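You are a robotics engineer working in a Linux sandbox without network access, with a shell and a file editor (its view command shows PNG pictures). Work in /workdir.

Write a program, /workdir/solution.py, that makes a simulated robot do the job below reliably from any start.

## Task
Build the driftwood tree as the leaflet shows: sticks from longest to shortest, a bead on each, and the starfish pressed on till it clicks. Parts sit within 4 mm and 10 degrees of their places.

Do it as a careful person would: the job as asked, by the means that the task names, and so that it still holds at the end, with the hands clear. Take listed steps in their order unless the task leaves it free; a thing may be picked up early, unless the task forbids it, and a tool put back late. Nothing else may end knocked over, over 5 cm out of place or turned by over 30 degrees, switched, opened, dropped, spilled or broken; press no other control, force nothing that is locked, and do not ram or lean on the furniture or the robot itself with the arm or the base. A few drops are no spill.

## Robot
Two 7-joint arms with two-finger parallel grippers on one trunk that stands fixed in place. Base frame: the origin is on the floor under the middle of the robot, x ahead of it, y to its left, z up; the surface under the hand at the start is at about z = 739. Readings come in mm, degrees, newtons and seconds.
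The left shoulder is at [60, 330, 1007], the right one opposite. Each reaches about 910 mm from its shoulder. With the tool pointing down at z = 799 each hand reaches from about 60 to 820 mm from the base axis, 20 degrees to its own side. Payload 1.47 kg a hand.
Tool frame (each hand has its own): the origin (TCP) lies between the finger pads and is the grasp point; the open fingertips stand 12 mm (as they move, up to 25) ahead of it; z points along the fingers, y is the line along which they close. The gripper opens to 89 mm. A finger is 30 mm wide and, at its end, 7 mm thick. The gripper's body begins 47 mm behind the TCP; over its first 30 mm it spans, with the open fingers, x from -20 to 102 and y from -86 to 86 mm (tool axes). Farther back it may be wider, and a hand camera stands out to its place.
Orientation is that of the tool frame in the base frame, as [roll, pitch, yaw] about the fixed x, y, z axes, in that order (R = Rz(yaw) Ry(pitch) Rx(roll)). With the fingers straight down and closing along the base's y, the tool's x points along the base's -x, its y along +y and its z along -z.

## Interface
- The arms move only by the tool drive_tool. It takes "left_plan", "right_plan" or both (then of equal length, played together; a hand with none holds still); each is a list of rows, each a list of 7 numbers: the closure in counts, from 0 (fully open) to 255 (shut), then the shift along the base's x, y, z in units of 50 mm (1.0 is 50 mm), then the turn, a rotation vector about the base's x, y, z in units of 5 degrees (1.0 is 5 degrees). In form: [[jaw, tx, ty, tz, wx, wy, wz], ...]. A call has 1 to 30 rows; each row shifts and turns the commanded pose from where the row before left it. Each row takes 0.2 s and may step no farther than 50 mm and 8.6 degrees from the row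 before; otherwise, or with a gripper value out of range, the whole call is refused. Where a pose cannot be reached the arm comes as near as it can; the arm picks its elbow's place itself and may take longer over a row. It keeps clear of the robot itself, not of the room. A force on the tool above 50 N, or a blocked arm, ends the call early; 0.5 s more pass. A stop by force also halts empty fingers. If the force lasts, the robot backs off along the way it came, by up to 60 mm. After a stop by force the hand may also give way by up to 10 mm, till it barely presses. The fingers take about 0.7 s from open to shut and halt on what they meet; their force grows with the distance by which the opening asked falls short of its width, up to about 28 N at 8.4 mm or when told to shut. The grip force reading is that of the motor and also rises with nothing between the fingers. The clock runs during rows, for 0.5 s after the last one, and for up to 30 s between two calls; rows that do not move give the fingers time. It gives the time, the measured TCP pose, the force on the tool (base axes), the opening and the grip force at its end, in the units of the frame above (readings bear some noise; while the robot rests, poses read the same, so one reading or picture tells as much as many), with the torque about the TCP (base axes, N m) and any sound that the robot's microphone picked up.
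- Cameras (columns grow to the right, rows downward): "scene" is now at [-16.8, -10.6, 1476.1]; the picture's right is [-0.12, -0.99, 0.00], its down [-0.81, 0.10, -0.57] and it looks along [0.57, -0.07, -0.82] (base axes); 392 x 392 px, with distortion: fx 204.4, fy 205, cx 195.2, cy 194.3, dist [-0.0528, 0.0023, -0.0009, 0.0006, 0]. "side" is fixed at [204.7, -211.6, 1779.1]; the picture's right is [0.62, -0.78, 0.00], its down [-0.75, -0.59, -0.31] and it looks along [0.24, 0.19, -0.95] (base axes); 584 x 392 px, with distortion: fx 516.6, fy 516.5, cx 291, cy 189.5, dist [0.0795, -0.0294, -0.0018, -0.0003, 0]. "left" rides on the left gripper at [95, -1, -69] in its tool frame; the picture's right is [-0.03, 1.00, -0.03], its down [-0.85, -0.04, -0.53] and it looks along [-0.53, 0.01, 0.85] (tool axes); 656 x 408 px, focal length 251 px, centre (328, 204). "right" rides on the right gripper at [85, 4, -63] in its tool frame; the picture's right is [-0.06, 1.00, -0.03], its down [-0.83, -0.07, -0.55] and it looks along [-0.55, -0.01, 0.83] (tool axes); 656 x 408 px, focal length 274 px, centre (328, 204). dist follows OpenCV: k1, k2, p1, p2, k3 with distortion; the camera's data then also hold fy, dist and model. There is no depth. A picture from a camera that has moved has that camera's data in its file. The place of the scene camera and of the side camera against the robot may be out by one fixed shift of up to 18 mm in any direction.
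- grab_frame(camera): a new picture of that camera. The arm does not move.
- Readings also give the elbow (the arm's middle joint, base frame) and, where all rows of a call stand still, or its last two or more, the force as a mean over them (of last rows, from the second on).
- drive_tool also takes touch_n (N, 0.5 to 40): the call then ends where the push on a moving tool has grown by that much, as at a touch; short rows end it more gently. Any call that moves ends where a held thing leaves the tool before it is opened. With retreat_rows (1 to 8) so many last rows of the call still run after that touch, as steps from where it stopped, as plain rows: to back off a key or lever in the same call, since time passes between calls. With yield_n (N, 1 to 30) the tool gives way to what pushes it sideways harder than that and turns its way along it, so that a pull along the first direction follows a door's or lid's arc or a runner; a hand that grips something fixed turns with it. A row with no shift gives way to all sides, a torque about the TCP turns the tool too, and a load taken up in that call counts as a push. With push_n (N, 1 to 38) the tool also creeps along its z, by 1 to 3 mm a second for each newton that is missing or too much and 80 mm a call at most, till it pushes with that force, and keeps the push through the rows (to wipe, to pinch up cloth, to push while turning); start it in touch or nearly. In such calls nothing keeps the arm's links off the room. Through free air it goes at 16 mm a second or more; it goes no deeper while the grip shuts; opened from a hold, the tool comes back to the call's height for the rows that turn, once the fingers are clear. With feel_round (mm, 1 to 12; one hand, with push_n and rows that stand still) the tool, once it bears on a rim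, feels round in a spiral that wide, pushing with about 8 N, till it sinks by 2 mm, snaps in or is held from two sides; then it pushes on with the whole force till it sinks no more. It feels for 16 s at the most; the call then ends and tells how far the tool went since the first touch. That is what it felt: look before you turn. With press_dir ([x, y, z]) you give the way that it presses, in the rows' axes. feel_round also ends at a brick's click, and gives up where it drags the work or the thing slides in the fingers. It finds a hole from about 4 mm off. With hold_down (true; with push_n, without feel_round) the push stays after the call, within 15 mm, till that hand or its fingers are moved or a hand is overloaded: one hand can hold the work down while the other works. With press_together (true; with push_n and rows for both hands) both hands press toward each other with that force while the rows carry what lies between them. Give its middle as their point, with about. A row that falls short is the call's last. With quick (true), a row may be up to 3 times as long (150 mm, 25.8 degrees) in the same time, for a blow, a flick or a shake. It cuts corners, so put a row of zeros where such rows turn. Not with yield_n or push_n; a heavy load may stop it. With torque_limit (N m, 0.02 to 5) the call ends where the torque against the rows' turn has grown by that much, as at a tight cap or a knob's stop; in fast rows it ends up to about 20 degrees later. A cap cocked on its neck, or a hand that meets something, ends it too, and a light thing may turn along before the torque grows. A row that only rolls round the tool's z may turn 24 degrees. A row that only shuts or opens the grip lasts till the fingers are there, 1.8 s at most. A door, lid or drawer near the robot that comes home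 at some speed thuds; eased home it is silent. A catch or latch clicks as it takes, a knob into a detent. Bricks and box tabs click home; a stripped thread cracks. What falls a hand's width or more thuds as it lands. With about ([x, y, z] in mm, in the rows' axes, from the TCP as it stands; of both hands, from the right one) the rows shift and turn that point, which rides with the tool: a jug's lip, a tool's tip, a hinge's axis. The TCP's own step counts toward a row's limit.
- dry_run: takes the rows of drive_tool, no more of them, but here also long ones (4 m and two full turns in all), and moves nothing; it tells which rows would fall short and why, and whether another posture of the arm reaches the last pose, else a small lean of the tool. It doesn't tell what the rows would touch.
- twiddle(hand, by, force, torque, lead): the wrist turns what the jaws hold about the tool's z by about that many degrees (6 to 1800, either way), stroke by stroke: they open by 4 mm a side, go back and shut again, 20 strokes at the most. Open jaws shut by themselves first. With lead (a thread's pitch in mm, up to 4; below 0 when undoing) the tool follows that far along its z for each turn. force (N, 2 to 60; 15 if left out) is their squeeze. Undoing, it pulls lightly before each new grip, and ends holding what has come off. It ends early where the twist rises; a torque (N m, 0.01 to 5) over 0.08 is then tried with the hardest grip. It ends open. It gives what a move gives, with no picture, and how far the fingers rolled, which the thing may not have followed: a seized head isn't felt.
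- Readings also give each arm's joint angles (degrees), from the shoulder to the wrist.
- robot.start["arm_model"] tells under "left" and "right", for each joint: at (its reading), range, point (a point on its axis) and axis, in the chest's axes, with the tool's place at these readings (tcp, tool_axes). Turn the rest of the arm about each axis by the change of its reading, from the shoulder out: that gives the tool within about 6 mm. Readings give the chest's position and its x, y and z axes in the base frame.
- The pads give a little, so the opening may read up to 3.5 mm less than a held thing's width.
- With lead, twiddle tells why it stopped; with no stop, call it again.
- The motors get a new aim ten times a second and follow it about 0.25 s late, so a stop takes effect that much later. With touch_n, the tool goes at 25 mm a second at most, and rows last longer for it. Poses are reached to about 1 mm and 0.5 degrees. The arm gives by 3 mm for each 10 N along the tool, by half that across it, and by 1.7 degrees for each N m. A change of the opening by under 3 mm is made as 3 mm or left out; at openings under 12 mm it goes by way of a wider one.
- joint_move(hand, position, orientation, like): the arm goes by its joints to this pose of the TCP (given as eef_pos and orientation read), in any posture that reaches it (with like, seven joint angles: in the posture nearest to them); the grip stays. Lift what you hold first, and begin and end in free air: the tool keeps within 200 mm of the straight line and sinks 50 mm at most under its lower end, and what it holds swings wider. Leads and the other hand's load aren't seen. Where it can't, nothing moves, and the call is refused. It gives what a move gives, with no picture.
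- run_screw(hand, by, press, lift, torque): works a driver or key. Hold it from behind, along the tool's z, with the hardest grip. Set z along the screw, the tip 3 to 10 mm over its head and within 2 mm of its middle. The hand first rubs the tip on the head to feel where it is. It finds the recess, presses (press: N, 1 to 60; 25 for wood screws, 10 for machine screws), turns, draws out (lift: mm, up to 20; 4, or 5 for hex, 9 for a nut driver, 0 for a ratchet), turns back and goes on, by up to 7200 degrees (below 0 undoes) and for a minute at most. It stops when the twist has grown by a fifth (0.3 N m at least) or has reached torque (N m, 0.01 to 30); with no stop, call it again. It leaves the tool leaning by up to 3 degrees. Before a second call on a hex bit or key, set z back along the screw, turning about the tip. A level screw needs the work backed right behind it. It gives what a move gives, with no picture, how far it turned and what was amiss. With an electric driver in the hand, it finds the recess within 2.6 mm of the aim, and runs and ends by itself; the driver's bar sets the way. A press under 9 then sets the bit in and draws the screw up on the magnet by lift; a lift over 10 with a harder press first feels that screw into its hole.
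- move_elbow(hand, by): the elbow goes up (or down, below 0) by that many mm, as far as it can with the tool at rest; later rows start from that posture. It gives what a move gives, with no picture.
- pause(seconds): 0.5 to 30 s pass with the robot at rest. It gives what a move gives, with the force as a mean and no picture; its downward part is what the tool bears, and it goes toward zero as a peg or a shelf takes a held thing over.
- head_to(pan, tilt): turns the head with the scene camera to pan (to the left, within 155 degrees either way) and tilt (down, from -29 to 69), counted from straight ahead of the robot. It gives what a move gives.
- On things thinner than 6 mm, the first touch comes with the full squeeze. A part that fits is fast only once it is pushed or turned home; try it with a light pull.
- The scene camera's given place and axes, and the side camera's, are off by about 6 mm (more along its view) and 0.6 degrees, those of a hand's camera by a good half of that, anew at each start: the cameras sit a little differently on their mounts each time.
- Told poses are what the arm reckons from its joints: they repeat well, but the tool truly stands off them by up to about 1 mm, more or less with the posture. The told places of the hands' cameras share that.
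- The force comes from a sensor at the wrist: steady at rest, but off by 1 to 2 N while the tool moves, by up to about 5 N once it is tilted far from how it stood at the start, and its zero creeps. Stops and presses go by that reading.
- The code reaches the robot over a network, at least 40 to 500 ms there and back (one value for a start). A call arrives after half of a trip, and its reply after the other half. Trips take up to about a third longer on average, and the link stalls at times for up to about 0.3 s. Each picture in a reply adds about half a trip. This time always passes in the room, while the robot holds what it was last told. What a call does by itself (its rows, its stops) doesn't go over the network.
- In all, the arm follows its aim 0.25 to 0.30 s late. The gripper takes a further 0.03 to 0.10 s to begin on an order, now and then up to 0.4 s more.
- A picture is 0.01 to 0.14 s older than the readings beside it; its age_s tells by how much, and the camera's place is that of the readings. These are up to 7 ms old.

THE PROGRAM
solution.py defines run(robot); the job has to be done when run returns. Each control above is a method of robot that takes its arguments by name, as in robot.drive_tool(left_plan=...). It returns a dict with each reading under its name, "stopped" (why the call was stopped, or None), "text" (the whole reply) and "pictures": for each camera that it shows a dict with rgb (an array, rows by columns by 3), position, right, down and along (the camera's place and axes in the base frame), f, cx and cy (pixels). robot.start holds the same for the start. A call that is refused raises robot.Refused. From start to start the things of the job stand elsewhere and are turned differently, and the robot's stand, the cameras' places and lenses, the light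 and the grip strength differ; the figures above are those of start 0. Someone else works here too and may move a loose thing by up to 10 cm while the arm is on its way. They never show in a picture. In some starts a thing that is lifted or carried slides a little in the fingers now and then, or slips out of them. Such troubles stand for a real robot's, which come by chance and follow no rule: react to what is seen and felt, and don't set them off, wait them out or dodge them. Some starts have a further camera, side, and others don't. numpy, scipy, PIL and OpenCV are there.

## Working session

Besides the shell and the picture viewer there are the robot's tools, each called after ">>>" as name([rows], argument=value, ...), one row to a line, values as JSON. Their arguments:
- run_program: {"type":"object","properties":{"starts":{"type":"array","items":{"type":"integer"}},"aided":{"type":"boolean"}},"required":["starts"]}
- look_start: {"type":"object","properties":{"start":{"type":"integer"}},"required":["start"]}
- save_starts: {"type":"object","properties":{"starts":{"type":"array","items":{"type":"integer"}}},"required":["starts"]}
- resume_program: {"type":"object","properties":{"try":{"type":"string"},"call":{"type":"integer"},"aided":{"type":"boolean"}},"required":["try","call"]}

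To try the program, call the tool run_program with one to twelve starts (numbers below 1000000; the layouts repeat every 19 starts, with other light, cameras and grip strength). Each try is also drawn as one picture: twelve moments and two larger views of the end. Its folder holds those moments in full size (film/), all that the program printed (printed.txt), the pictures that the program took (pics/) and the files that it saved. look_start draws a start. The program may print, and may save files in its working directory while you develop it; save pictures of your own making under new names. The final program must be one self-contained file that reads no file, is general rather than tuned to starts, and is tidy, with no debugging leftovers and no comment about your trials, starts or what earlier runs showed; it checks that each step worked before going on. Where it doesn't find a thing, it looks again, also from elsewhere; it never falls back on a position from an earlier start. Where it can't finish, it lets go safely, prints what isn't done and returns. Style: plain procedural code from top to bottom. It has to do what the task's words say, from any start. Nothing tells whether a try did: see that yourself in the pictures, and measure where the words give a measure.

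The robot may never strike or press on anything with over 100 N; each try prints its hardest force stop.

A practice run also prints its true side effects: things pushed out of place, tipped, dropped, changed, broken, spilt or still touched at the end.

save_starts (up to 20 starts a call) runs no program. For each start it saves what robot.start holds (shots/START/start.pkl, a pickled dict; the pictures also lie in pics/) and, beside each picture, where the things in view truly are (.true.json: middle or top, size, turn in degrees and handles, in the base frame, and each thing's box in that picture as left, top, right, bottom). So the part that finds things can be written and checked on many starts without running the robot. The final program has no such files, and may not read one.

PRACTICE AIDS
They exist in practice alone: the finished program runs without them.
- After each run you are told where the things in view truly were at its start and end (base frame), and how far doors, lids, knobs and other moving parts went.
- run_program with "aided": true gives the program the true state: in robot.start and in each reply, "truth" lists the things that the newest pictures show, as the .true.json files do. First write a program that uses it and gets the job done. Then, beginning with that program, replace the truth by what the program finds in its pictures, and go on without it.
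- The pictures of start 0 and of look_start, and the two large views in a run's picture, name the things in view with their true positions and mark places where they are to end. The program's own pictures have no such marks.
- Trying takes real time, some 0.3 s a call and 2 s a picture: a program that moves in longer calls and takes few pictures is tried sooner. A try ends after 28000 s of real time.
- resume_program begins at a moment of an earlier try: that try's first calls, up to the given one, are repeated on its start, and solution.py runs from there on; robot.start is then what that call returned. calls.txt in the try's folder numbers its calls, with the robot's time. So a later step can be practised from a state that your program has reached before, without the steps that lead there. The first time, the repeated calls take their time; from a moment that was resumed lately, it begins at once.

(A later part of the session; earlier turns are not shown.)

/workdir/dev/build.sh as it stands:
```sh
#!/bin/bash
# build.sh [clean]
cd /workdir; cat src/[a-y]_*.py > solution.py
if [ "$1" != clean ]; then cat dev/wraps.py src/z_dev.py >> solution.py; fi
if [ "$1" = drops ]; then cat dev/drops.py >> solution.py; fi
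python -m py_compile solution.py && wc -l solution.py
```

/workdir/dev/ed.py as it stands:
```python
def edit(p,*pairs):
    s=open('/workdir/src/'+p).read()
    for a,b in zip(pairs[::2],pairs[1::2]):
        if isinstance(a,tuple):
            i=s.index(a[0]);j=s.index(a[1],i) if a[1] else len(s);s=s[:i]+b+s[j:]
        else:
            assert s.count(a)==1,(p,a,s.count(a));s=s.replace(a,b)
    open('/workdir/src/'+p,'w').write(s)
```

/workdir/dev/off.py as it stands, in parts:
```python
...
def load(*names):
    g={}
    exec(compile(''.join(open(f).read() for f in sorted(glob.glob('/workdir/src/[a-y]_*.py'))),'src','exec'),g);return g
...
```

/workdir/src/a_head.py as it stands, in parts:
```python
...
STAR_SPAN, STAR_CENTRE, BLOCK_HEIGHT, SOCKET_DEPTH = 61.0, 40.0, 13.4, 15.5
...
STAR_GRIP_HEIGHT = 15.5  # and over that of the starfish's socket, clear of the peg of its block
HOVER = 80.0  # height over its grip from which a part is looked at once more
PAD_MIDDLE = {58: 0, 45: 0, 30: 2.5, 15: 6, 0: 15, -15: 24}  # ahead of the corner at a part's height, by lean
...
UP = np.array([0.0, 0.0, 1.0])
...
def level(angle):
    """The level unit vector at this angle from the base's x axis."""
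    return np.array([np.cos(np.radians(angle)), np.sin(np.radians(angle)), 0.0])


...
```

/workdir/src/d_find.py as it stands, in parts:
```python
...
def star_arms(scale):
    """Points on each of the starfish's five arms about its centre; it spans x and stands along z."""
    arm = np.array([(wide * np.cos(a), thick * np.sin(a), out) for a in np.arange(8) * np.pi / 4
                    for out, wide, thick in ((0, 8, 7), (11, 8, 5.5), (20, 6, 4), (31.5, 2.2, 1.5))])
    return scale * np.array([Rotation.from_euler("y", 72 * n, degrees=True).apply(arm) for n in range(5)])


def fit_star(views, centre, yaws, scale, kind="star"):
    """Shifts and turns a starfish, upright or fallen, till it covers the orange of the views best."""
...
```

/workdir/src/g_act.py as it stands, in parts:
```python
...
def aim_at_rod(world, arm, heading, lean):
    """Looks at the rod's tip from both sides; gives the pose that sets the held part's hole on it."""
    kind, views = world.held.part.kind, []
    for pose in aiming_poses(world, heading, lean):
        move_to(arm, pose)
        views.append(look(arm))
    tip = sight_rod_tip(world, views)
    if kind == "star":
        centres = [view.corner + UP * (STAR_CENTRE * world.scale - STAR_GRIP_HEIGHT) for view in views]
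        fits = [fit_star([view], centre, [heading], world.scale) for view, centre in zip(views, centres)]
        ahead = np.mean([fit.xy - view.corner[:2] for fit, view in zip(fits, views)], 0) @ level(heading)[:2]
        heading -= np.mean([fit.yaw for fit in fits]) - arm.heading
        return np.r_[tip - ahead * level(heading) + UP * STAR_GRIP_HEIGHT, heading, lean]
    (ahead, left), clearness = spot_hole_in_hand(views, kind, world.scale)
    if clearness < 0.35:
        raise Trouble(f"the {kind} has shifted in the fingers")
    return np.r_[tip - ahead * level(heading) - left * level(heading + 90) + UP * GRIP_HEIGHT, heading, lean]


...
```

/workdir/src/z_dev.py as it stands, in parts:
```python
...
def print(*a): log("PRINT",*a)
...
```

```bash
cd /workdir && cat > dev/t8.py <<'E'
import sys,re,os;sys.path.insert(0,'/workdir/dev')
import off
from off import *
C=pickle.load(open('/tmp/stars.pkl','rb'))
G=fit_star.__globals__
def mk(L,w=2.2,t=1.5):
    def star_arms(scale):
        arm = np.array([(wide * np.cos(a), thick * np.sin(a), out) for a in np.arange(8) * np.pi / 4
                    for out, wide, thick in ((0, 8, 7), (11, 8, 5.5), (20, 6, 4), (L, w, t))])
        return scale * np.array([Rotation.from_euler("y", 72 * n, degrees=True).apply(arm) for n in range(5)])
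    return star_arms
for L in (31.5,30.5,30,29.5,29,28):
    G['star_arms']=mk(L);E=[];M=[];A=[];AM=[]
    for d,(c,a,b) in C:
        s=a.m.scale;h=level(a.heading)[:2]
        T=[[t for t in v.m.truth if 'starfish' in t['name']] for v in (c,a,b)]
        if not all(T):continue
        tr=np.mean([(np.array(t[0]['centre'])-v.corner) for t,v in zip(T[1:],(a,b))],0)
        fits=[fit_star([v],v.corner+UP*(STAR_CENTRE*s-STAR_GRIP_HEIGHT),[v.heading],s) for v in (a,b)]
        est=np.mean([(f.xy-v.corner[:2])@h for f,v in zip(fits,(a,b))])
        E.append(est-tr[:2]@h);M.append(np.mean([f.match for f in fits]))
    print(L,'err %.2f sd %.2f'%(np.mean(E),np.std(E)),'match %.3f'%np.mean(M))
E
python dev/t8.py
```

```text
31.5 err 1.81 sd 0.93 match 0.789
30.5 err 1.55 sd 0.69 match 0.796
30 err 1.74 sd 0.62 match 0.798
29.5 err 1.94 sd 0.70 match 0.799
29 err 2.13 sd 0.67 match 0.799
28 err 2.35 sd 0.81 match 0.794
```

```bash
cd /workdir && python - <<'E'
import sys;sys.path.insert(0,'dev')
from ed import edit
edit('d_find.py','(31.5, 2.2, 1.5)','(30.3, 2.2, 1.5)')
edit('a_head.py','HOVER = 80.0','STAR_SOCKET_BEHIND = 1.3  # of a held starfish: behind the centre of its outline as the hand\'s camera sees it\nHOVER = 80.0')
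edit('g_act.py','return np.r_[tip - ahead * level(heading) + UP * STAR_GRIP_HEIGHT, heading, lean]','return np.r_[tip - (ahead - STAR_SOCKET_BEHIND) * level(heading) + UP * STAR_GRIP_HEIGHT, heading, lean]')
E
diff -r src src_bak7; cat dev/stress.sh
```

```text
diff -r src/a_head.py src_bak7/a_head.py
39d38
< STAR_SOCKET_BEHIND = 1.3  # of a held starfish: behind the centre of its outline as the hand's camera sees it
diff -r src/d_find.py src_bak7/d_find.py
161c161
<                     for out, wide, thick in ((0, 8, 7), (11, 8, 5.5), (20, 6, 4), (30.3, 2.2, 1.5))])
---
>                     for out, wide, thick in ((0, 8, 7), (11, 8, 5.5), (20, 6, 4), (31.5, 2.2, 1.5))])
diff -r src/g_act.py src_bak7/g_act.py
129c129
<         return np.r_[tip - (ahead - STAR_SOCKET_BEHIND) * level(heading) + UP * STAR_GRIP_HEIGHT, heading, lean]
---
>         return np.r_[tip - ahead * level(heading) + UP * STAR_GRIP_HEIGHT, heading, lean]
#!/bin/bash
export OMP_NUM_THREADS=1 OPENBLAS_NUM_THREADS=1
python /workdir/dev/stress.py $1 $2 0 > /tmp/s0.txt 2>&1 & python /workdir/dev/stress.py $1 $2 1 > /tmp/s1.txt 2>&1; wait; cat /tmp/s0.txt /tmp/s1.txt | cut -c1-260 | head -${3:-30}
```

```bash
cd /workdir && time dev/stress.sh 0 plain; cat src/b_move.py src/c_pics.py
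```

```text
1090 [0.76, 0.48]  ['drift[487.0, 344.0]'] 0.5 gwbgwbg  [668.0, 91.0, 3.0] -0.9 
done plain 26 stone yaw rms 0.9 star low [(0.74, 22), (0.76, 1090), (0.77, 30)] false high [(0.62, 6), (0.62, 30), (0.63, 106)]
103 [0.82, 0.55]  ['sea g[734.0, -63.0]'] 1.4 gbwgbwg  [643.0, 200.0, 6.0] 1.3 
107 [0.8, 0.55] the beads on the leaflet are not those on the table [] -0.0   [719.0, -62.0, -6.0] 0.5 
done plain 25 stone yaw rms 0.8 star low [(0.7, 1043), (0.76, 7), (0.76, 36)] false high [(0.61, 21), (0.62, 15), (0.62, 1075)]
# ---------------------------------------------------------------- moving a hand

def make_arm(robot, name):
    start = robot.start
    last_joint = start[name + "_joint angles"][6]
    arm = Record(robot=robot, name=name, jaw=0, empty_under=None, parked=False, heading=SIDE[name] * last_joint,
                 mount=np.zeros(6), table_colour=np.zeros(4, np.float32),
                 shoulder=np.array(start["chest position"]) + start["arm_model"][name]["point"][0])
    take_readings(arm, start)
    arm.eye = (np.array(start["pictures"][name]["position"]) - arm.tcp) @ arm.axes
    return arm


def take_readings(arm, reply):
    """Notes the hand's state. The heading counts on past half a turn, as the wrist's twist does."""
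    arm.tcp = np.array(reply[arm.name + "_eef_pos"], float)
    arm.axes = Rotation.from_euler("xyz", reply[arm.name + "_orientation"], degrees=True).as_matrix()
    arm.corner = arm.tcp + arm.axes @ CORNER
    arm.heading += wrap(bearing(arm.axes[:, 0]) - arm.heading)
    arm.lean = np.degrees(np.arcsin(arm.axes[2, 0]))
    arm.force = np.array(reply.get(arm.name + "_mean force", reply[arm.name + "_contact_force"]), float)
    arm.opening = reply[arm.name + "_gripper_width"]
    arm.heard = str(reply.get("heard") or "")


def pose_of(arm):
    return np.r_[arm.corner, arm.heading, arm.lean]


def pose_for(arm, corner, heading, lean):
    """A pose as five numbers, its heading taken the way round that twists the wrist least."""
    outward = bearing(corner - arm.shoulder)
    return np.r_[corner, outward + wrap(heading - outward), lean]


def rows_between(start, goal, jaw, step, turn):
    start, goal = np.r_[start, 0][:6], np.r_[goal, 0][:6]
    change = goal - start
    count = int(max(1, np.ceil(np.linalg.norm(change[:3]) / step), np.ceil(np.linalg.norm(change[3:]) / turn)))
    poses = np.linspace(start, goal, count + 1)
    axes = np.array([attitude(*pose[3:]) for pose in poses])
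    shifts = np.diff(poses[:, :3] - axes @ CORNER, axis=0)
    turns = Rotation.from_matrix(axes[1:] @ axes[:-1].transpose(0, 2, 1)).as_rotvec(degrees=True)
    return np.c_[np.full(count, jaw), shifts / 50, turns / 5].tolist()


def drive(arm, rows, touch=None):
    """Plays rows; tells whether a touch of that force, if one is given, ended them."""
    arm.parked = False
    options = {"touch_n": touch} if touch else {}
    for first in range(0, len(rows), 30):
        plan = rows[first:first + 30]
        try:
            reply = arm.robot.drive_tool(**{arm.name + "_plan": plan}, **options)
        except arm.robot.Refused as refusal:
            raise Trouble(f"a move was refused: {refusal}")
        arm.heading += sum(5 * row[6] for row in plan) / 2  # wherever the rows ended, it is within half a turn of this
        take_readings(arm, reply)
        if arm.empty_under and arm.opening < arm.empty_under or "left the tool" in (reply["stopped"] or ""):
            raise Trouble("the fingers are empty")
        if any("out of reach" in key for key in reply):
            raise Trouble("the arm fell short of a pose")
        if reply["stopped"] and not touch:
            raise Trouble(f"a move was stopped: {reply['stopped']}")
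        if reply["stopped"]:
            return True
    return False


def rows_along(arm, poses, step=45.0, turn=8.0):
    return [row for start, goal in zip([pose_of(arm)] + poses, poses)
            for row in rows_between(start, goal, arm.jaw, step, turn)]


def move_to(arm, pose, step=45.0, touch=None):
    return drive(arm, rows_along(arm, [pose], step), touch)


def shift(arm, vector, step=45.0, touch=None):
    return move_to(arm, pose_of(arm) + np.r_[vector, 0, 0], step, touch)


def go_to_height(arm, z, step=45.0, touch=None):
    return shift(arm, UP * (z - arm.corner[2]), step, touch)


def come_to_rest(arm):
    """Waits till the arm has caught up with its last move."""
    for _ in range(4):
        before = arm.corner
        take_readings(arm, arm.robot.pause(seconds=0.5))
        if np.linalg.norm(arm.corner - before) < 1.5:
            break


def settle_at(arm, corner):
    """Brings the corner to a place nearby, and takes out what the arm misses it by."""
    come_to_rest(arm)
    shift(arm, corner - arm.corner, 30)
    come_to_rest(arm)
    if apart(corner, arm.corner) > 0.7:
        shift(arm, (corner - arm.corner) * 0.6)


def set_jaw(arm, opening):
    """Sets the opening that the next rows ask for."""
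    arm.jaw, arm.empty_under = int(255 * (1 - min(opening / FULL_OPENING, 1))), None


def squeeze(arm, opening=0.0):
    """Has the next rows grip a part: with the full force, or more gently if the opening is just under its width."""
    set_jaw(arm, opening)
    arm.empty_under = max(opening + 1, 5)


def rest(arm, rows=2):
    drive(arm, [[arm.jaw, 0, 0, 0, 0, 0, 0]] * rows)


def can_reach(arm, poses):
    rows = rows_along(arm, poses, 400, 36)
    try:
        reply = arm.robot.dry_run(**{arm.name + "_plan": rows[:30]})
    except arm.robot.Refused:
        return False
    return not any("fall short" in key for key in reply)


def carry_height(world):
    """A height of the corner at which a hand and its load pass over everything."""
    tree = ROD_HEIGHT + (HEIGHT["star"] - SOCKET_DEPTH if world.topped else 0)
    return world.table + max(tree * world.scale, 255) + 28 + 10 * (world.built == STAR_TURN)


def swing_height(world):
    """The same for a move by the joints, in which the hand may sag."""
    return carry_height(world) + 40


def raised(pose, z):
    return np.r_[pose[:2], z, pose[3:]]


def wrist_of(pose):
    return pose[:3] - attitude(*pose[3:]) @ [CORNER[0], 0, WRIST_BEHIND]


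def too_far(arm, pose):
    x, y, z = (arm.shoulder - wrist_of(pose)) @ attitude(*pose[3:])
    return np.hypot(np.hypot(x, y) - WRIST_OFFSET, z) > REACH


def over(arm, pose, z):
    """The pose at the height z over this one, drawn toward the shoulder as far as the arm's length demands."""
    pose = raised(pose, z)
    while too_far(arm, pose) and apart(wrist_of(pose), arm.shoulder) > 300:
        pose[:3] += 5 * level(bearing(arm.shoulder - wrist_of(pose)))
    return pose


def way_up(arm, pose, z):
    return [over(arm, pose, height) for height in np.linspace(pose[2], z, 4)[1:]]


def rise(arm, z):
    if arm.corner[2] < z - 5:
        drive(arm, rows_along(arm, way_up(arm, pose_of(arm), z)))


def come_down(arm, pose):
    """Goes at the hand's height to over a pose, and down to it."""
    drive(arm, rows_along(arm, way_up(arm, pose, arm.corner[2])[::-1] + [pose]))


def swing_to(world, arm, pose):
    """Takes an empty hand to a pose high up, with the arm unwound and its elbow up; tells whether it got there."""
    rise(arm, swing_height(world))
    axes, side = attitude(*pose[3:]), SIDE[arm.name]
    outward = bearing(wrist_of(pose) - arm.shoulder)
    try:
        reply = arm.robot.joint_move(hand=arm.name, position=(pose[:3] - axes @ CORNER).tolist(),
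                                     orientation=Rotation.from_matrix(axes).as_euler("xyz", degrees=True).tolist(),
                                     like=[-side * outward, -15, 0, 125, 0, 65 - pose[4], side * (pose[3] - outward)])
    except arm.robot.Refused:
        return can_reach(arm, [pose]) and not move_to(arm, pose)
    arm.parked, arm.heading = False, pose[3]
    take_readings(arm, reply)
    if reply["stopped"]:
        raise Trouble(f"a move was stopped: {reply['stopped']}")
    return True


def park(world, arm):
    for x, y in ((400, 470), (480, 420), (420, 330)):
        arm.parked = arm.parked or swing_to(world, arm, np.array([x, SIDE[arm.name] * y, swing_height(world), 0, 28]))
    if not arm.parked:
        raise Trouble("an arm does not get out of the way")


def make_room_for(world, arm):
    for other in world.arms.values():
        if other is not arm:
            park(world, other)


# ---------------------------------------------------------------- pictures

def make_view(arm, picture):
    """A hand camera's picture as channels warm (red over blue), green and light, all logarithmic
    and counted from the table's colour, and a fourth that is 1 where no finger is in the way."""
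    red, green, blue = np.log(cv2.GaussianBlur(picture["rgb"].astype(np.float32), (0, 0), 0.6) + 6).transpose(2, 0, 1)
    view = Record(
        arm=arm, tcp=arm.tcp, axes=arm.axes, corner=arm.corner, heading=arm.heading,
        told_place=np.array(picture["position"], float),
        told_axes=np.array([picture["right"], picture["down"], picture["along"]], float).T,
        lens=np.array([[picture["f"], 0, picture["cx"] - 0.5], [0, picture["f"], picture["cy"] - 0.5], [0, 0, 1]]),
        image=np.dstack([red - blue, green - (red + blue) / 2, (red + green + blue) / 3, np.ones_like(red)]))
    clear = np.ones(red.shape, np.uint8)
    for side in (1, -1):
        inner = arm.opening / 2
        finger = [(x, side * y, z) for x in (-16, 16) for y, z in
                  ((inner, 25), (inner + 9, 25), (inner, -20), (inner + 22, -10), (10, -50), (inner + 45, -50))]
        pixels = project(view, arm.tcp + np.array(finger) @ arm.axes.T)
        cv2.fillConvexPoly(clear, cv2.convexHull(np.int32(pixels)), 0)
    view.image[..., 3] = cv2.erode(clear, disc(15), borderValue=1)
    return view


def camera(view):
    """Place and axes of a view's camera, with the correction found for its mount."""
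    mount = view.arm.mount
    return (view.told_place + view.told_axes @ mount[:3],
            view.told_axes @ Rotation.from_rotvec(mount[3:], degrees=True).as_matrix())


def project(view, points):
    place, axes = camera(view)
    seen = (points - place) @ axes @ view.lens.T
    return seen[..., :2] / np.maximum(seen[..., 2:], 1.0)


def on_level(view, pixels, z):
    """Where the rays through these pixels meet the level z."""
    place, axes = camera(view)
    rays = np.insert(pixels, 2, 1.0, axis=-1) @ np.linalg.inv(view.lens).T @ axes.T
    return place + rays * ((z - place[2]) / rays[..., 2])[..., None]


def sample(view, points):
    """The view's channels at these points of the room; all 0 outside the picture."""
    pixels = project(view, points).astype(np.float32)
    rows = pixels.reshape(-1, pixels.shape[-2], 2)
    values = cv2.remap(view.image, rows, None, cv2.INTER_LINEAR).reshape(*pixels.shape[:-1], 4)
    inside = ((pixels >= 0) & (pixels <= np.array(view.image.shape[1::-1]) - 1)).all(-1)
    overexposed = values[..., 2] > np.log(GLARE)
    values -= view.arm.table_colour
    values[overexposed, 0] = np.maximum(values[overexposed, 0], WHITE_WARMTH)
    return values * inside[..., None]


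def lattice(origin, size, z, step=1.0):
    """Points on the level z, rows along x and columns along y."""
    x, y = np.mgrid[0:size[0]:step, 0:size[1]:step].astype(np.float32)
    return np.dstack([x + origin[0], y + origin[1], np.full_like(x, z)])


def learn_table_colour(arm, views, table):
    """The commonest colour in the middle of the work area, as this arm's camera sees it."""
    arm.table_colour = np.zeros(4, np.float32)
    values = np.vstack([sample(view, lattice((380, -220), (240, 480), table, 4)).reshape(-1, 4) for view in views])
    values = values[values[:, 3] > 0.5]
    colour = np.median(values, 0)
    for _ in range(4):
        colour = np.median(values[np.hypot(*(values - colour)[:, :2].T) < 0.12], 0)
    arm.table_colour[:3] = colour[:3]


def tints(values):
    """How green, blue and pale (wood, stone, white) samples are; 1 is about half way from the table."""
    warm, green, light = values[..., 0], values[..., 1], values[..., 2]
    return {"green": green / 0.25, "blue": -warm / 0.3,
            "white": (warm + 0.25 * np.clip(light, 0, 1) - np.clip(green - 0.1, 0, 1)) / 0.28}


def patches(mask, thinnest):
    """The connected patches of a mask, thin links cut, as arrays of (row, column)."""
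    mask = mask.astype(np.uint8)
    gaps, count = ndimage.label(mask == 0)
    mask[(np.bincount(gaps.ravel(), minlength=count + 1) < 150)[gaps]] = 1
    labels, _ = ndimage.label(cv2.morphologyEx(mask, cv2.MORPH_OPEN, disc(thinnest)))
    return [np.argwhere(labels[box] == number + 1) + [box[0].start, box[1].start]
            for number, box in enumerate(ndimage.find_objects(labels))]


def convex_hull(mask):
    hull = np.zeros(mask.shape, np.uint8)
    return cv2.fillConvexPoly(hull, cv2.convexHull(cv2.findNonZero(np.uint8(mask))), 1) if mask.any() else hull


def surroundings(values, cells, reach):
    """The samples on a band round a patch, up to reach away from it."""
    low = cells.min(0) - reach
    mask = np.zeros(np.ptp(cells, axis=0) + 2 * reach + 1, np.uint8)
    mask[tuple((cells - low).T)] = 1
    band = np.argwhere(cv2.dilate(mask, disc(2 * reach)) > cv2.dilate(mask, disc(2 * reach - 4))) + low
    return values[tuple(np.clip(band, 0, np.array(values.shape[:2]) - 1).T)]


def is_table(values):
    return (np.hypot(values[..., 0], values[..., 1] * 1.3) < 0.19) & (values[..., 3] > 0.5)


real	3m58.930s
user	7m19.156s
sys	0m21.550s
```

```bash
cd /workdir && cat src/d_find.py
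```

```text
# ---------------------------------------------------------------- finding things in pictures

def dark_spot(view, xy, z, reach):
    """The most hole-like spot within reach of xy on the level z, and how much darker it is than all round it."""
    step, half = 0.5, reach + 7
    light = sample(view, lattice(xy - half, (2 * half, 2 * half), z, step))[..., 2]
    light = cv2.GaussianBlur(light, (0, 0), 1.3 / step)
    around = [np.roll(light, np.int32(np.round(level(a)[:2] * 6.5 / step)), (0, 1)) for a in range(0, 360, 30)]
    inner = np.s_[14:-14, 14:-14]
    depth = (np.mean(around, 0) - light)[inner]
    cell = np.unravel_index(depth.argmax(), depth.shape)
    return xy - reach + np.array(cell) * step, (np.sort(around, 0)[2] - light)[inner][cell]


def spot_parts(view, table):
    """The sticks and beads that lie wholly in view on the table, hole up."""
    z = table + 7
    values = sample(view, lattice(AREA_ORIGIN, AREA_SIZE, z))
    place = camera(view)[0]
    on_table = cv2.erode(convex_hull(bare_table([view], table)), disc(5)) & (values[..., 3] > 0.5)
    found = []
    for colour, tint in tints(values).items():
        for cells in patches((tint > 1) & on_table, 15):
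            if not 220 < len(cells) < 10000:
                continue
            part, around = outline(cells + AREA_ORIGIN), surroundings(values, cells, 5)
            slant = (part.xy - place[:2]) / (place[2] - z)
            if around[:, 3].min() < 0.5 or is_table(around).mean() < 0.5 or np.hypot(*slant) > 0.95:
                continue
            part.warm, part.green = np.median(values[tuple(cells.T)][:, :2], 0)
            if part.length < 28 + 12 * np.hypot(*slant) and part.warm < 0.55:
                part.kind, part.colour = "bead", colour
            elif (colour == "white" and 0.35 < part.warm < 0.85
                  and part.length > 48 and part.breadth < 36 + 10 * np.hypot(*slant)):
                part.kind, part.colour = "stick", "wood"
                part.length -= 1.5 + 6 * abs(slant @ level(part.yaw)[:2])  # blur and the end faces add this much
            else:
                continue
            part.hole, depth = dark_spot(view, part.xy, table + HEIGHT[part.kind], 6)
            if depth > 0.08 and apart(part.hole, part.xy) < 4.5:
                part.view, part.slant, part.pixel = view, np.hypot(*slant), project(view, at(part.xy, z))
                part.stray = False
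                found.append(part)
    return found


def spot_stray(views, world, model, taken):
    """A stick or bead like the model, however it has come to lie: on its side, against other things or
    at the table's edge. The map taken marks where other things are known to be."""
    values = np.array([sample(view, lattice(AREA_ORIGIN, AREA_SIZE, world.table + 10, CELL)) for view in views])
    alike = np.exp(-(((values[..., :2] - [model.warm, model.green]) / 0.22) ** 2).sum(-1))
    alike = (alike * values[..., 3]).sum(0) / (values[..., 3].sum(0) + 0.2)
    on_table = cv2.dilate(np.uint8(world.table_top), disc(2 * TABLE_MARGIN / CELL))
    alike *= np.where(taken, 0.3, np.where(on_table, 1, 0.5))
    half = (model.length - 20) / 2 if model.kind == "stick" else 0
    offsets = CELL * (np.dstack(np.indices((141, 141))) - 70)
    scores = []
    for yaw in range(0, 180, 4):
        along, across = offsets @ level(yaw)[:2], offsets @ level(yaw + 90)[:2]
        away = np.hypot(np.maximum(abs(along) - half, 0), across) / world.scale
        core, rim = away < 7, (17 < away) & (away < 23)
        scores.append(cv2.filter2D(alike, -1, core / core.sum() - 0.7 * rim / rim.sum()))
    turn, *cell = np.unravel_index(np.argmax(scores), np.shape(scores))
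    stray = changed(model, xy=AREA_ORIGIN + CELL * np.array(cell), yaw=4 * turn, stray=True, match=np.max(scores))
    return stray if stray.match > 0.35 else None


def is_piece_of(part, stick):
    """Whether a sighting of a stick shows only some of a longer one."""
    along, across = np.array([level(stick.yaw), level(stick.yaw + 90)])[:, :2] @ (part.xy - stick.xy)
    lies_on_it = abs(along) < stick.length / 2 and abs(across) < 10
    return lies_on_it and part.kind == "stick" and part.length < stick.length - 15


def group_sightings(views, table, within):
    """For each part its sightings in these views, the most upright one first."""
    groups = []
    for part in sorted((part for view in views for part in spot_parts(view, table)), key=lambda part: part.slant):
        same = [group for group in groups if group[0].colour == part.colour and apart(group[0].xy, part.xy) < within]
        if same:
            same[0].append(part)
        elif not any(is_piece_of(part, group[0]) for group in groups):
            groups.append([part])
    return groups


def spot_fingertips(views):
    """The pixels at which one camera's views show the outer corners of the open fingertips."""
    step, reach, leg = 0.25, 12, 6
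    across, along = np.mgrid[-leg:leg + step:step, -leg:leg + step:step]
    edges = [np.sign(a) * (abs(a) < 1.6) * (b < 0) for a, b in ((across, along), (along, across + 3))]
    across, along = np.mgrid[-reach - leg:reach + leg:step, -reach - leg:reach + leg:step]
    pixels = []
    for tip in FINGERTIPS:
        points = tip + np.dstack([0 * along, np.sign(tip[1]) * across, along])
        light = np.mean([sample(view, view.tcp + points @ view.axes.T)[..., 2] for view in views], 0)
        scores = np.prod([ndimage.correlate(light, edge).clip(0) for edge in edges], 0)
        pixels.append(project(views[0], views[0].tcp + views[0].axes @ points.reshape(-1, 3)[scores.argmax()]))
    return np.array(pixels)


def calibrate(world, views):
    """Finds the table's height and the cameras' mounts that make all sightings of each part agree
    and that put the fingertips where the pictures show them."""
    per_arm = [[view for view in views if view.arm is arm] for arm in world.arms.values()]
    tips = [(own[0], spot_fingertips(own)) for own in per_arm if own]
    groups = [group for group in group_sightings(views, world.table, 22) if len(group) > 1]
    if len(groups) < 5:
        raise Trouble("too few parts are in sight")

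    def misfit(guess):
        world.arms["left"].mount, world.arms["right"].mount, world.table = guess[:6], guess[6:12], guess[12]
        errors = [guess[:12] / np.tile([3, 3, 3, 0.35, 0.35, 0.35], 2)]
        for view, pixels in tips:
            errors.append((project(view, view.tcp + FINGERTIPS @ view.axes.T) - pixels).ravel() / 0.7)
        for group in groups:
            places = np.array([on_level(part.view, part.pixel, world.table + HEIGHT[part.kind] / 2) for part in group])
            errors.append((places - places.mean(0))[:, :2].ravel() / 0.6)
        return np.concatenate(errors)

    rough = optimize.least_squares(misfit, np.r_[np.zeros(12), world.table], loss="soft_l1").x
    misfit(optimize.least_squares(misfit, rough, loss="cauchy").x)


def spot_stone(view, table):
    """The bare stone, if it is wholly in view."""
    z = table + STONE_HEIGHT / 2
    values = sample(view, lattice(AREA_ORIGIN, AREA_SIZE, z))
    for cells in patches((values[..., 0] > 0.16) & (values[..., 3] > 0.5), 41):
        stone, around = outline(cells + AREA_ORIGIN), surroundings(values, cells, 6)
        stands_free = around[:, 3].min() > 0.5 and is_table(around).mean() > 0.7
        if stands_free and 110 < stone.length < 165 and 90 < stone.breadth:
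            place = camera(view)[0]
            stone.slant, stone.warm = apart(stone.xy, place) / (place[2] - z), np.median(values[tuple(cells.T)][:, 0])
            return stone
    return None


def stone_direction(view, stone, table):
    """The stone's long axis, from both the oval and the squarish part of its outline as seen from above."""
    turns, radii = np.arange(0, 360, 3), np.arange(0.28, 0.6, 0.002) * stone.length
    directions = np.array([[level(stone.yaw + turn)] for turn in turns])
    rays = at(stone.xy, table + STONE_HEIGHT / 2) + radii[:, None] * directions
    waves = np.fft.rfft(radii[(sample(view, rays)[..., 0] > 0.6 * stone.warm).argmin(1)])
    return stone.yaw - np.degrees(np.angle(waves[2]) / 2 + np.clip(np.angle(-waves[4]), -0.6, 0.6) / 4) / 2


def redness(values):
    return values[..., 0] / 2 - values[..., 1]


def orange_masks(values):
    """Where samples show the starfish, by several measures, as its hue varies and the wooden block's is near to it."""
    shares = [tint / max(np.percentile(tint, 98), 1) for tint in (redness(values) / 0.45, values[..., 0])]
    return [np.interp(share, ramp, (0, 1)) for share in shares for ramp in ((0.6, 0.78), (0.73, 0.85))]


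def star_arms(scale):
    """Points on each of the starfish's five arms about its centre; it spans x and stands along z."""
    arm = np.array([(wide * np.cos(a), thick * np.sin(a), out) for a in np.arange(8) * np.pi / 4
                    for out, wide, thick in ((0, 8, 7), (11, 8, 5.5), (20, 6, 4), (30.3, 2.2, 1.5))])
    return scale * np.array([Rotation.from_euler("y", 72 * n, degrees=True).apply(arm) for n in range(5)])


def fit_star(views, centre, yaws, scale, kind="star"):
    """Shifts and turns a starfish, upright or fallen, till it covers the orange of the views best."""
    crops, arms = [], star_arms(scale) if kind == "star" else star_arms(scale)[..., [2, 0, 1]]
    for view in views:
        reach = 50 * scale * view.lens[0, 0] / np.linalg.norm(centre - view.told_place)
        low = np.int32(np.maximum(project(view, centre) - reach, 0))
        high = np.int32(project(view, centre) + reach)
        crops.append((view, low, orange_masks(view.image[low[1]:high[1], low[0]:high[0]] - view.arm.table_colour)))

    def mismatch(guess):
        points = at(guess, centre[2]) + arms @ Rotation.from_euler("z", guess[2], degrees=True).as_matrix().T
        overlaps = []
        for view, low, masks in crops:
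            drawn = np.zeros(np.array(masks[0].shape) * 3, np.uint8)
            for pixels in project(view, points):
                cv2.fillConvexPoly(drawn, cv2.convexHull(np.int32((pixels - low) * 3 + 1.5)), 255)
            drawn = cv2.resize(drawn, masks[0].shape[::-1], interpolation=cv2.INTER_AREA) / 255
            overlaps.append(max(np.minimum(drawn, seen).sum() / (np.maximum(drawn, seen).sum() + 1) for seen in masks))
        return 1 - np.mean(overlaps)

    guess = min((np.r_[centre[:2], yaw] for yaw in yaws), key=mismatch)
    for steps in ((4, 4, 12), (-1.5, -1.5, -4)):
        simplex = guess + np.vstack([np.zeros(3), np.diag(steps)])
        guess = optimize.minimize(mismatch, guess, method="Nelder-Mead",
                                  options={"initial_simplex": simplex, "xatol": 0.1, "maxfev": 120}).x
    return Record(kind=kind, colour="orange", number=0, xy=guess[:2], yaw=guess[2], length=STAR_SPAN * scale,
                  stray=kind != "star", match=1 - mismatch(guess))


def star_foot(world, xy):
    """How high over the table a starfish stands at this place: it is first found on its block."""
    return BLOCK_HEIGHT * world.scale if world.block is None or apart(xy, world.block) < 35 else 0.0


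def star_centre(world, xy, kind="star"):
    height = star_foot(world, xy) + STAR_CENTRE * world.scale if kind == "star" else HEIGHT[kind] * world.scale / 2
    return at(xy, world.table + height)


def top_arm_direction(views, star, world):
    """Which way the arm of a fallen starfish points that lies opposite its brass socket."""
    def brass(yaw):
        socket = star_centre(world, star.xy, star.kind) - 0.8 * STAR_CENTRE * world.scale * level(yaw) + 4 * CIRCLE
        return np.mean([sample(view, socket)[:, :2] for view in views])

    return max(star.yaw + np.arange(0, 360, 72), key=brass)


def spot_star(views, world):
    """The starfish, standing or fallen: the most star-shaped of the orange things."""
    step, fits = 3, []
    for kind, height in (("star", BLOCK_HEIGHT + STAR_CENTRE), ("fallen star", HEIGHT["fallen star"] / 2)):
        points = lattice(AREA_ORIGIN, AREA_SIZE, world.table + height * world.scale, step)
        values = np.array([sample(view, points) for view in views])
        orange = np.interp(np.maximum(redness(values), 0.4 * values[..., 0]), (0.33, 0.6), (0, 1))
        votes = (orange * values[..., 3]).sum(0) / (values[..., 3].sum(0) + 1)
        votes = cv2.GaussianBlur(votes, (0, 0), 4 / step)
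        for cell in np.argwhere((votes > 0.3) & (votes == ndimage.maximum_filter(votes, 60 // step))):
            point = star_centre(world, points[tuple(cell)], kind)
            clear = [view for view in views if sample(view, point + star_arms(1.4))[..., 3].min() > 0.5]
            clear = sorted(clear, key=lambda view: apart(view.told_place, point))[:3]
            if clear:
                fits.append(fit_star(clear, point, range(0, 180, 15), world.scale, kind))
                if kind != "star":
                    fits[-1].yaw = top_arm_direction(clear, fits[-1], world)
    fits = [fit for fit in fits
            if fit.match > 0.6 + 0.1 * fit.stray and on_map(world.first_room, fit.xy) < CLUTTER_HEIGHT]
    return max(fits, key=lambda fit: fit.match, default=None)


def rim_contrast(view, centres, radius):
    """Inside less outside all round level circles about these centres: (..., direction, channel)."""
    inside, outside = (sample(view, centres[..., None, :] + (radius + d) * CIRCLE) for d in (-0.7, 0.7))
    return (inside - outside)[..., :3]


def spot_hole_in_hand(views, kind, scale):
    """Where the held part's hole is from the fingertips' corner, ahead and to the left, and how distinct it is."""
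    rims = [(HOLE_RADIUS, HEIGHT[kind]), (HOLE_RADIUS, 0)] + [(WIDTH[kind] / 2, 0.7 * HEIGHT[kind])] * (kind == "bead")
    shifts = lattice((-8, -1.4), (16.1, 2.9), -GRIP_HEIGHT, 0.2)
    scores = []
    for view in views:
        centres = view.corner + shifts @ np.array([level(view.heading), level(view.heading + 90), UP])
        for radius, height in rims:
            edge = np.linalg.norm(rim_contrast(view, centres + height * scale * UP, radius * scale), axis=-1)
            scores.append((edge / (edge + 0.2)).mean(-1))
    scores = np.mean(scores, 0)
    return shifts.reshape(-1, 3)[scores.argmax(), :2].astype(float), scores.max()


def spot_rod_tip(views, guess, reach, scale):
    """The rod's shiny tip, a small bright disc on which the views agree, and how distinct it is.
    The farther from the guess, the more distinct it has to be."""
    step, half = 0.25, reach + 5
    origin = guess[:2] - half
    places = guess + np.mgrid[-reach:reach:step, -reach:reach:step, -7:7:0.5].reshape(3, -1).T
    scores = 0
    for view in views:
        edge = rim_contrast(view, lattice(origin, (2 * half, 2 * half), guess[2], step), ROD_RADIUS * scale)[..., 2]
        cells = (on_level(view, project(view, places), guess[2])[:, :2] - origin) / step
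        scores = scores + ndimage.map_coordinates((edge / (abs(edge) + 0.15)).mean(-1), cells.T, order=1) / len(views)
    best = np.argmax(scores + 0.25 * np.exp(-((places - guess) ** 2).sum(1) / 25))
    return places[best], scores[best]


def bare_table(views, table):
    """The map of where some view shows the table's top, a cell for each square mm."""
    bare = np.zeros(AREA_SIZE, np.uint8)
    for view in views:
        shown = is_table(cv2.blur(sample(view, lattice(AREA_ORIGIN, AREA_SIZE, table + 5)), (3, 3)))
        for cells in patches(shown, 7):
            if len(cells) > 8000:
                bare[tuple(cells.T)] = 1
    labels, _ = ndimage.label(bare)
    return labels == 1 + np.bincount(labels.ravel(), minlength=2)[1:].argmax()


def spot_leaflet(bare, stone):
    """The middle and direction of the leaflet's lower edge: where the bare table ends behind the stone."""
    columns = np.arange(-110, 111) + int(stone.xy[1] - AREA_ORIGIN[1])
    rows = len(bare) - bare[::-1, columns].argmax(0)
    slope = np.median(rows[100:] - rows[:-100]) / 100
    point = AREA_ORIGIN + [np.median(rows - slope * (columns - columns.mean())), columns.mean()]
    yaw = -np.degrees(np.arctan(slope))
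    ends = []
    for side in (90, -90):
        line = point + 25 * level(yaw)[:2] + np.outer(np.arange(400), level(yaw + side)[:2])
        ends.append(line[ndimage.map_coordinates(bare, (line - AREA_ORIGIN).T, order=0).argmax()])
    return Record(xy=np.mean(ends, 0) - 25 * level(yaw)[:2], yaw=yaw)


def on_leaflet(world, across, upward):
    """Points of the leaflet's sheet, given from its left edge and from its lower one."""
    leaflet, slope = world.leaflet, np.radians(LEAFLET_SLOPE)
    up = level(leaflet.yaw) * np.cos(slope) + UP * np.sin(slope)
    return (at(leaflet.xy, world.table + 3) + (across[..., None] - LEAFLET_SIZE[0] / 2) * level(leaflet.yaw - 90)
            + upward[..., None] * up)


def read_bead_colours(view, world):
    """The colour of the bead that each of the leaflet's steps 2 to 8 calls for."""
    upward, across = np.mgrid[-16:16, -22:22]
    colours = []
    for cell in range(1, 8):
        values = sample(view, on_leaflet(world, across + 73 + 100 * (cell % 4), upward + 262 - 88 * (cell // 4)))
        if values[..., 3].mean() < 0.9:
            return None
        values = cv2.GaussianBlur(values - np.median(values, (0, 1)), (0, 0), 2)
        colours.append("green" if values[..., 1].max() > 0.17 else "blue" if values[..., 0].min() < -0.4 else "white")
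    return colours
```

```bash
cd /workdir && dev/build.sh clean && awk 'length>120' solution.py; cp -r src src_bak8; cp solution.py clean_051.py; grep -n "truth\|open(\|pickle\|imwrite" solution.py; python -m pyflakes solution.py 2>&1 | head
```

```text
1627 solution.py
python3.13: No module named pyflakes
```

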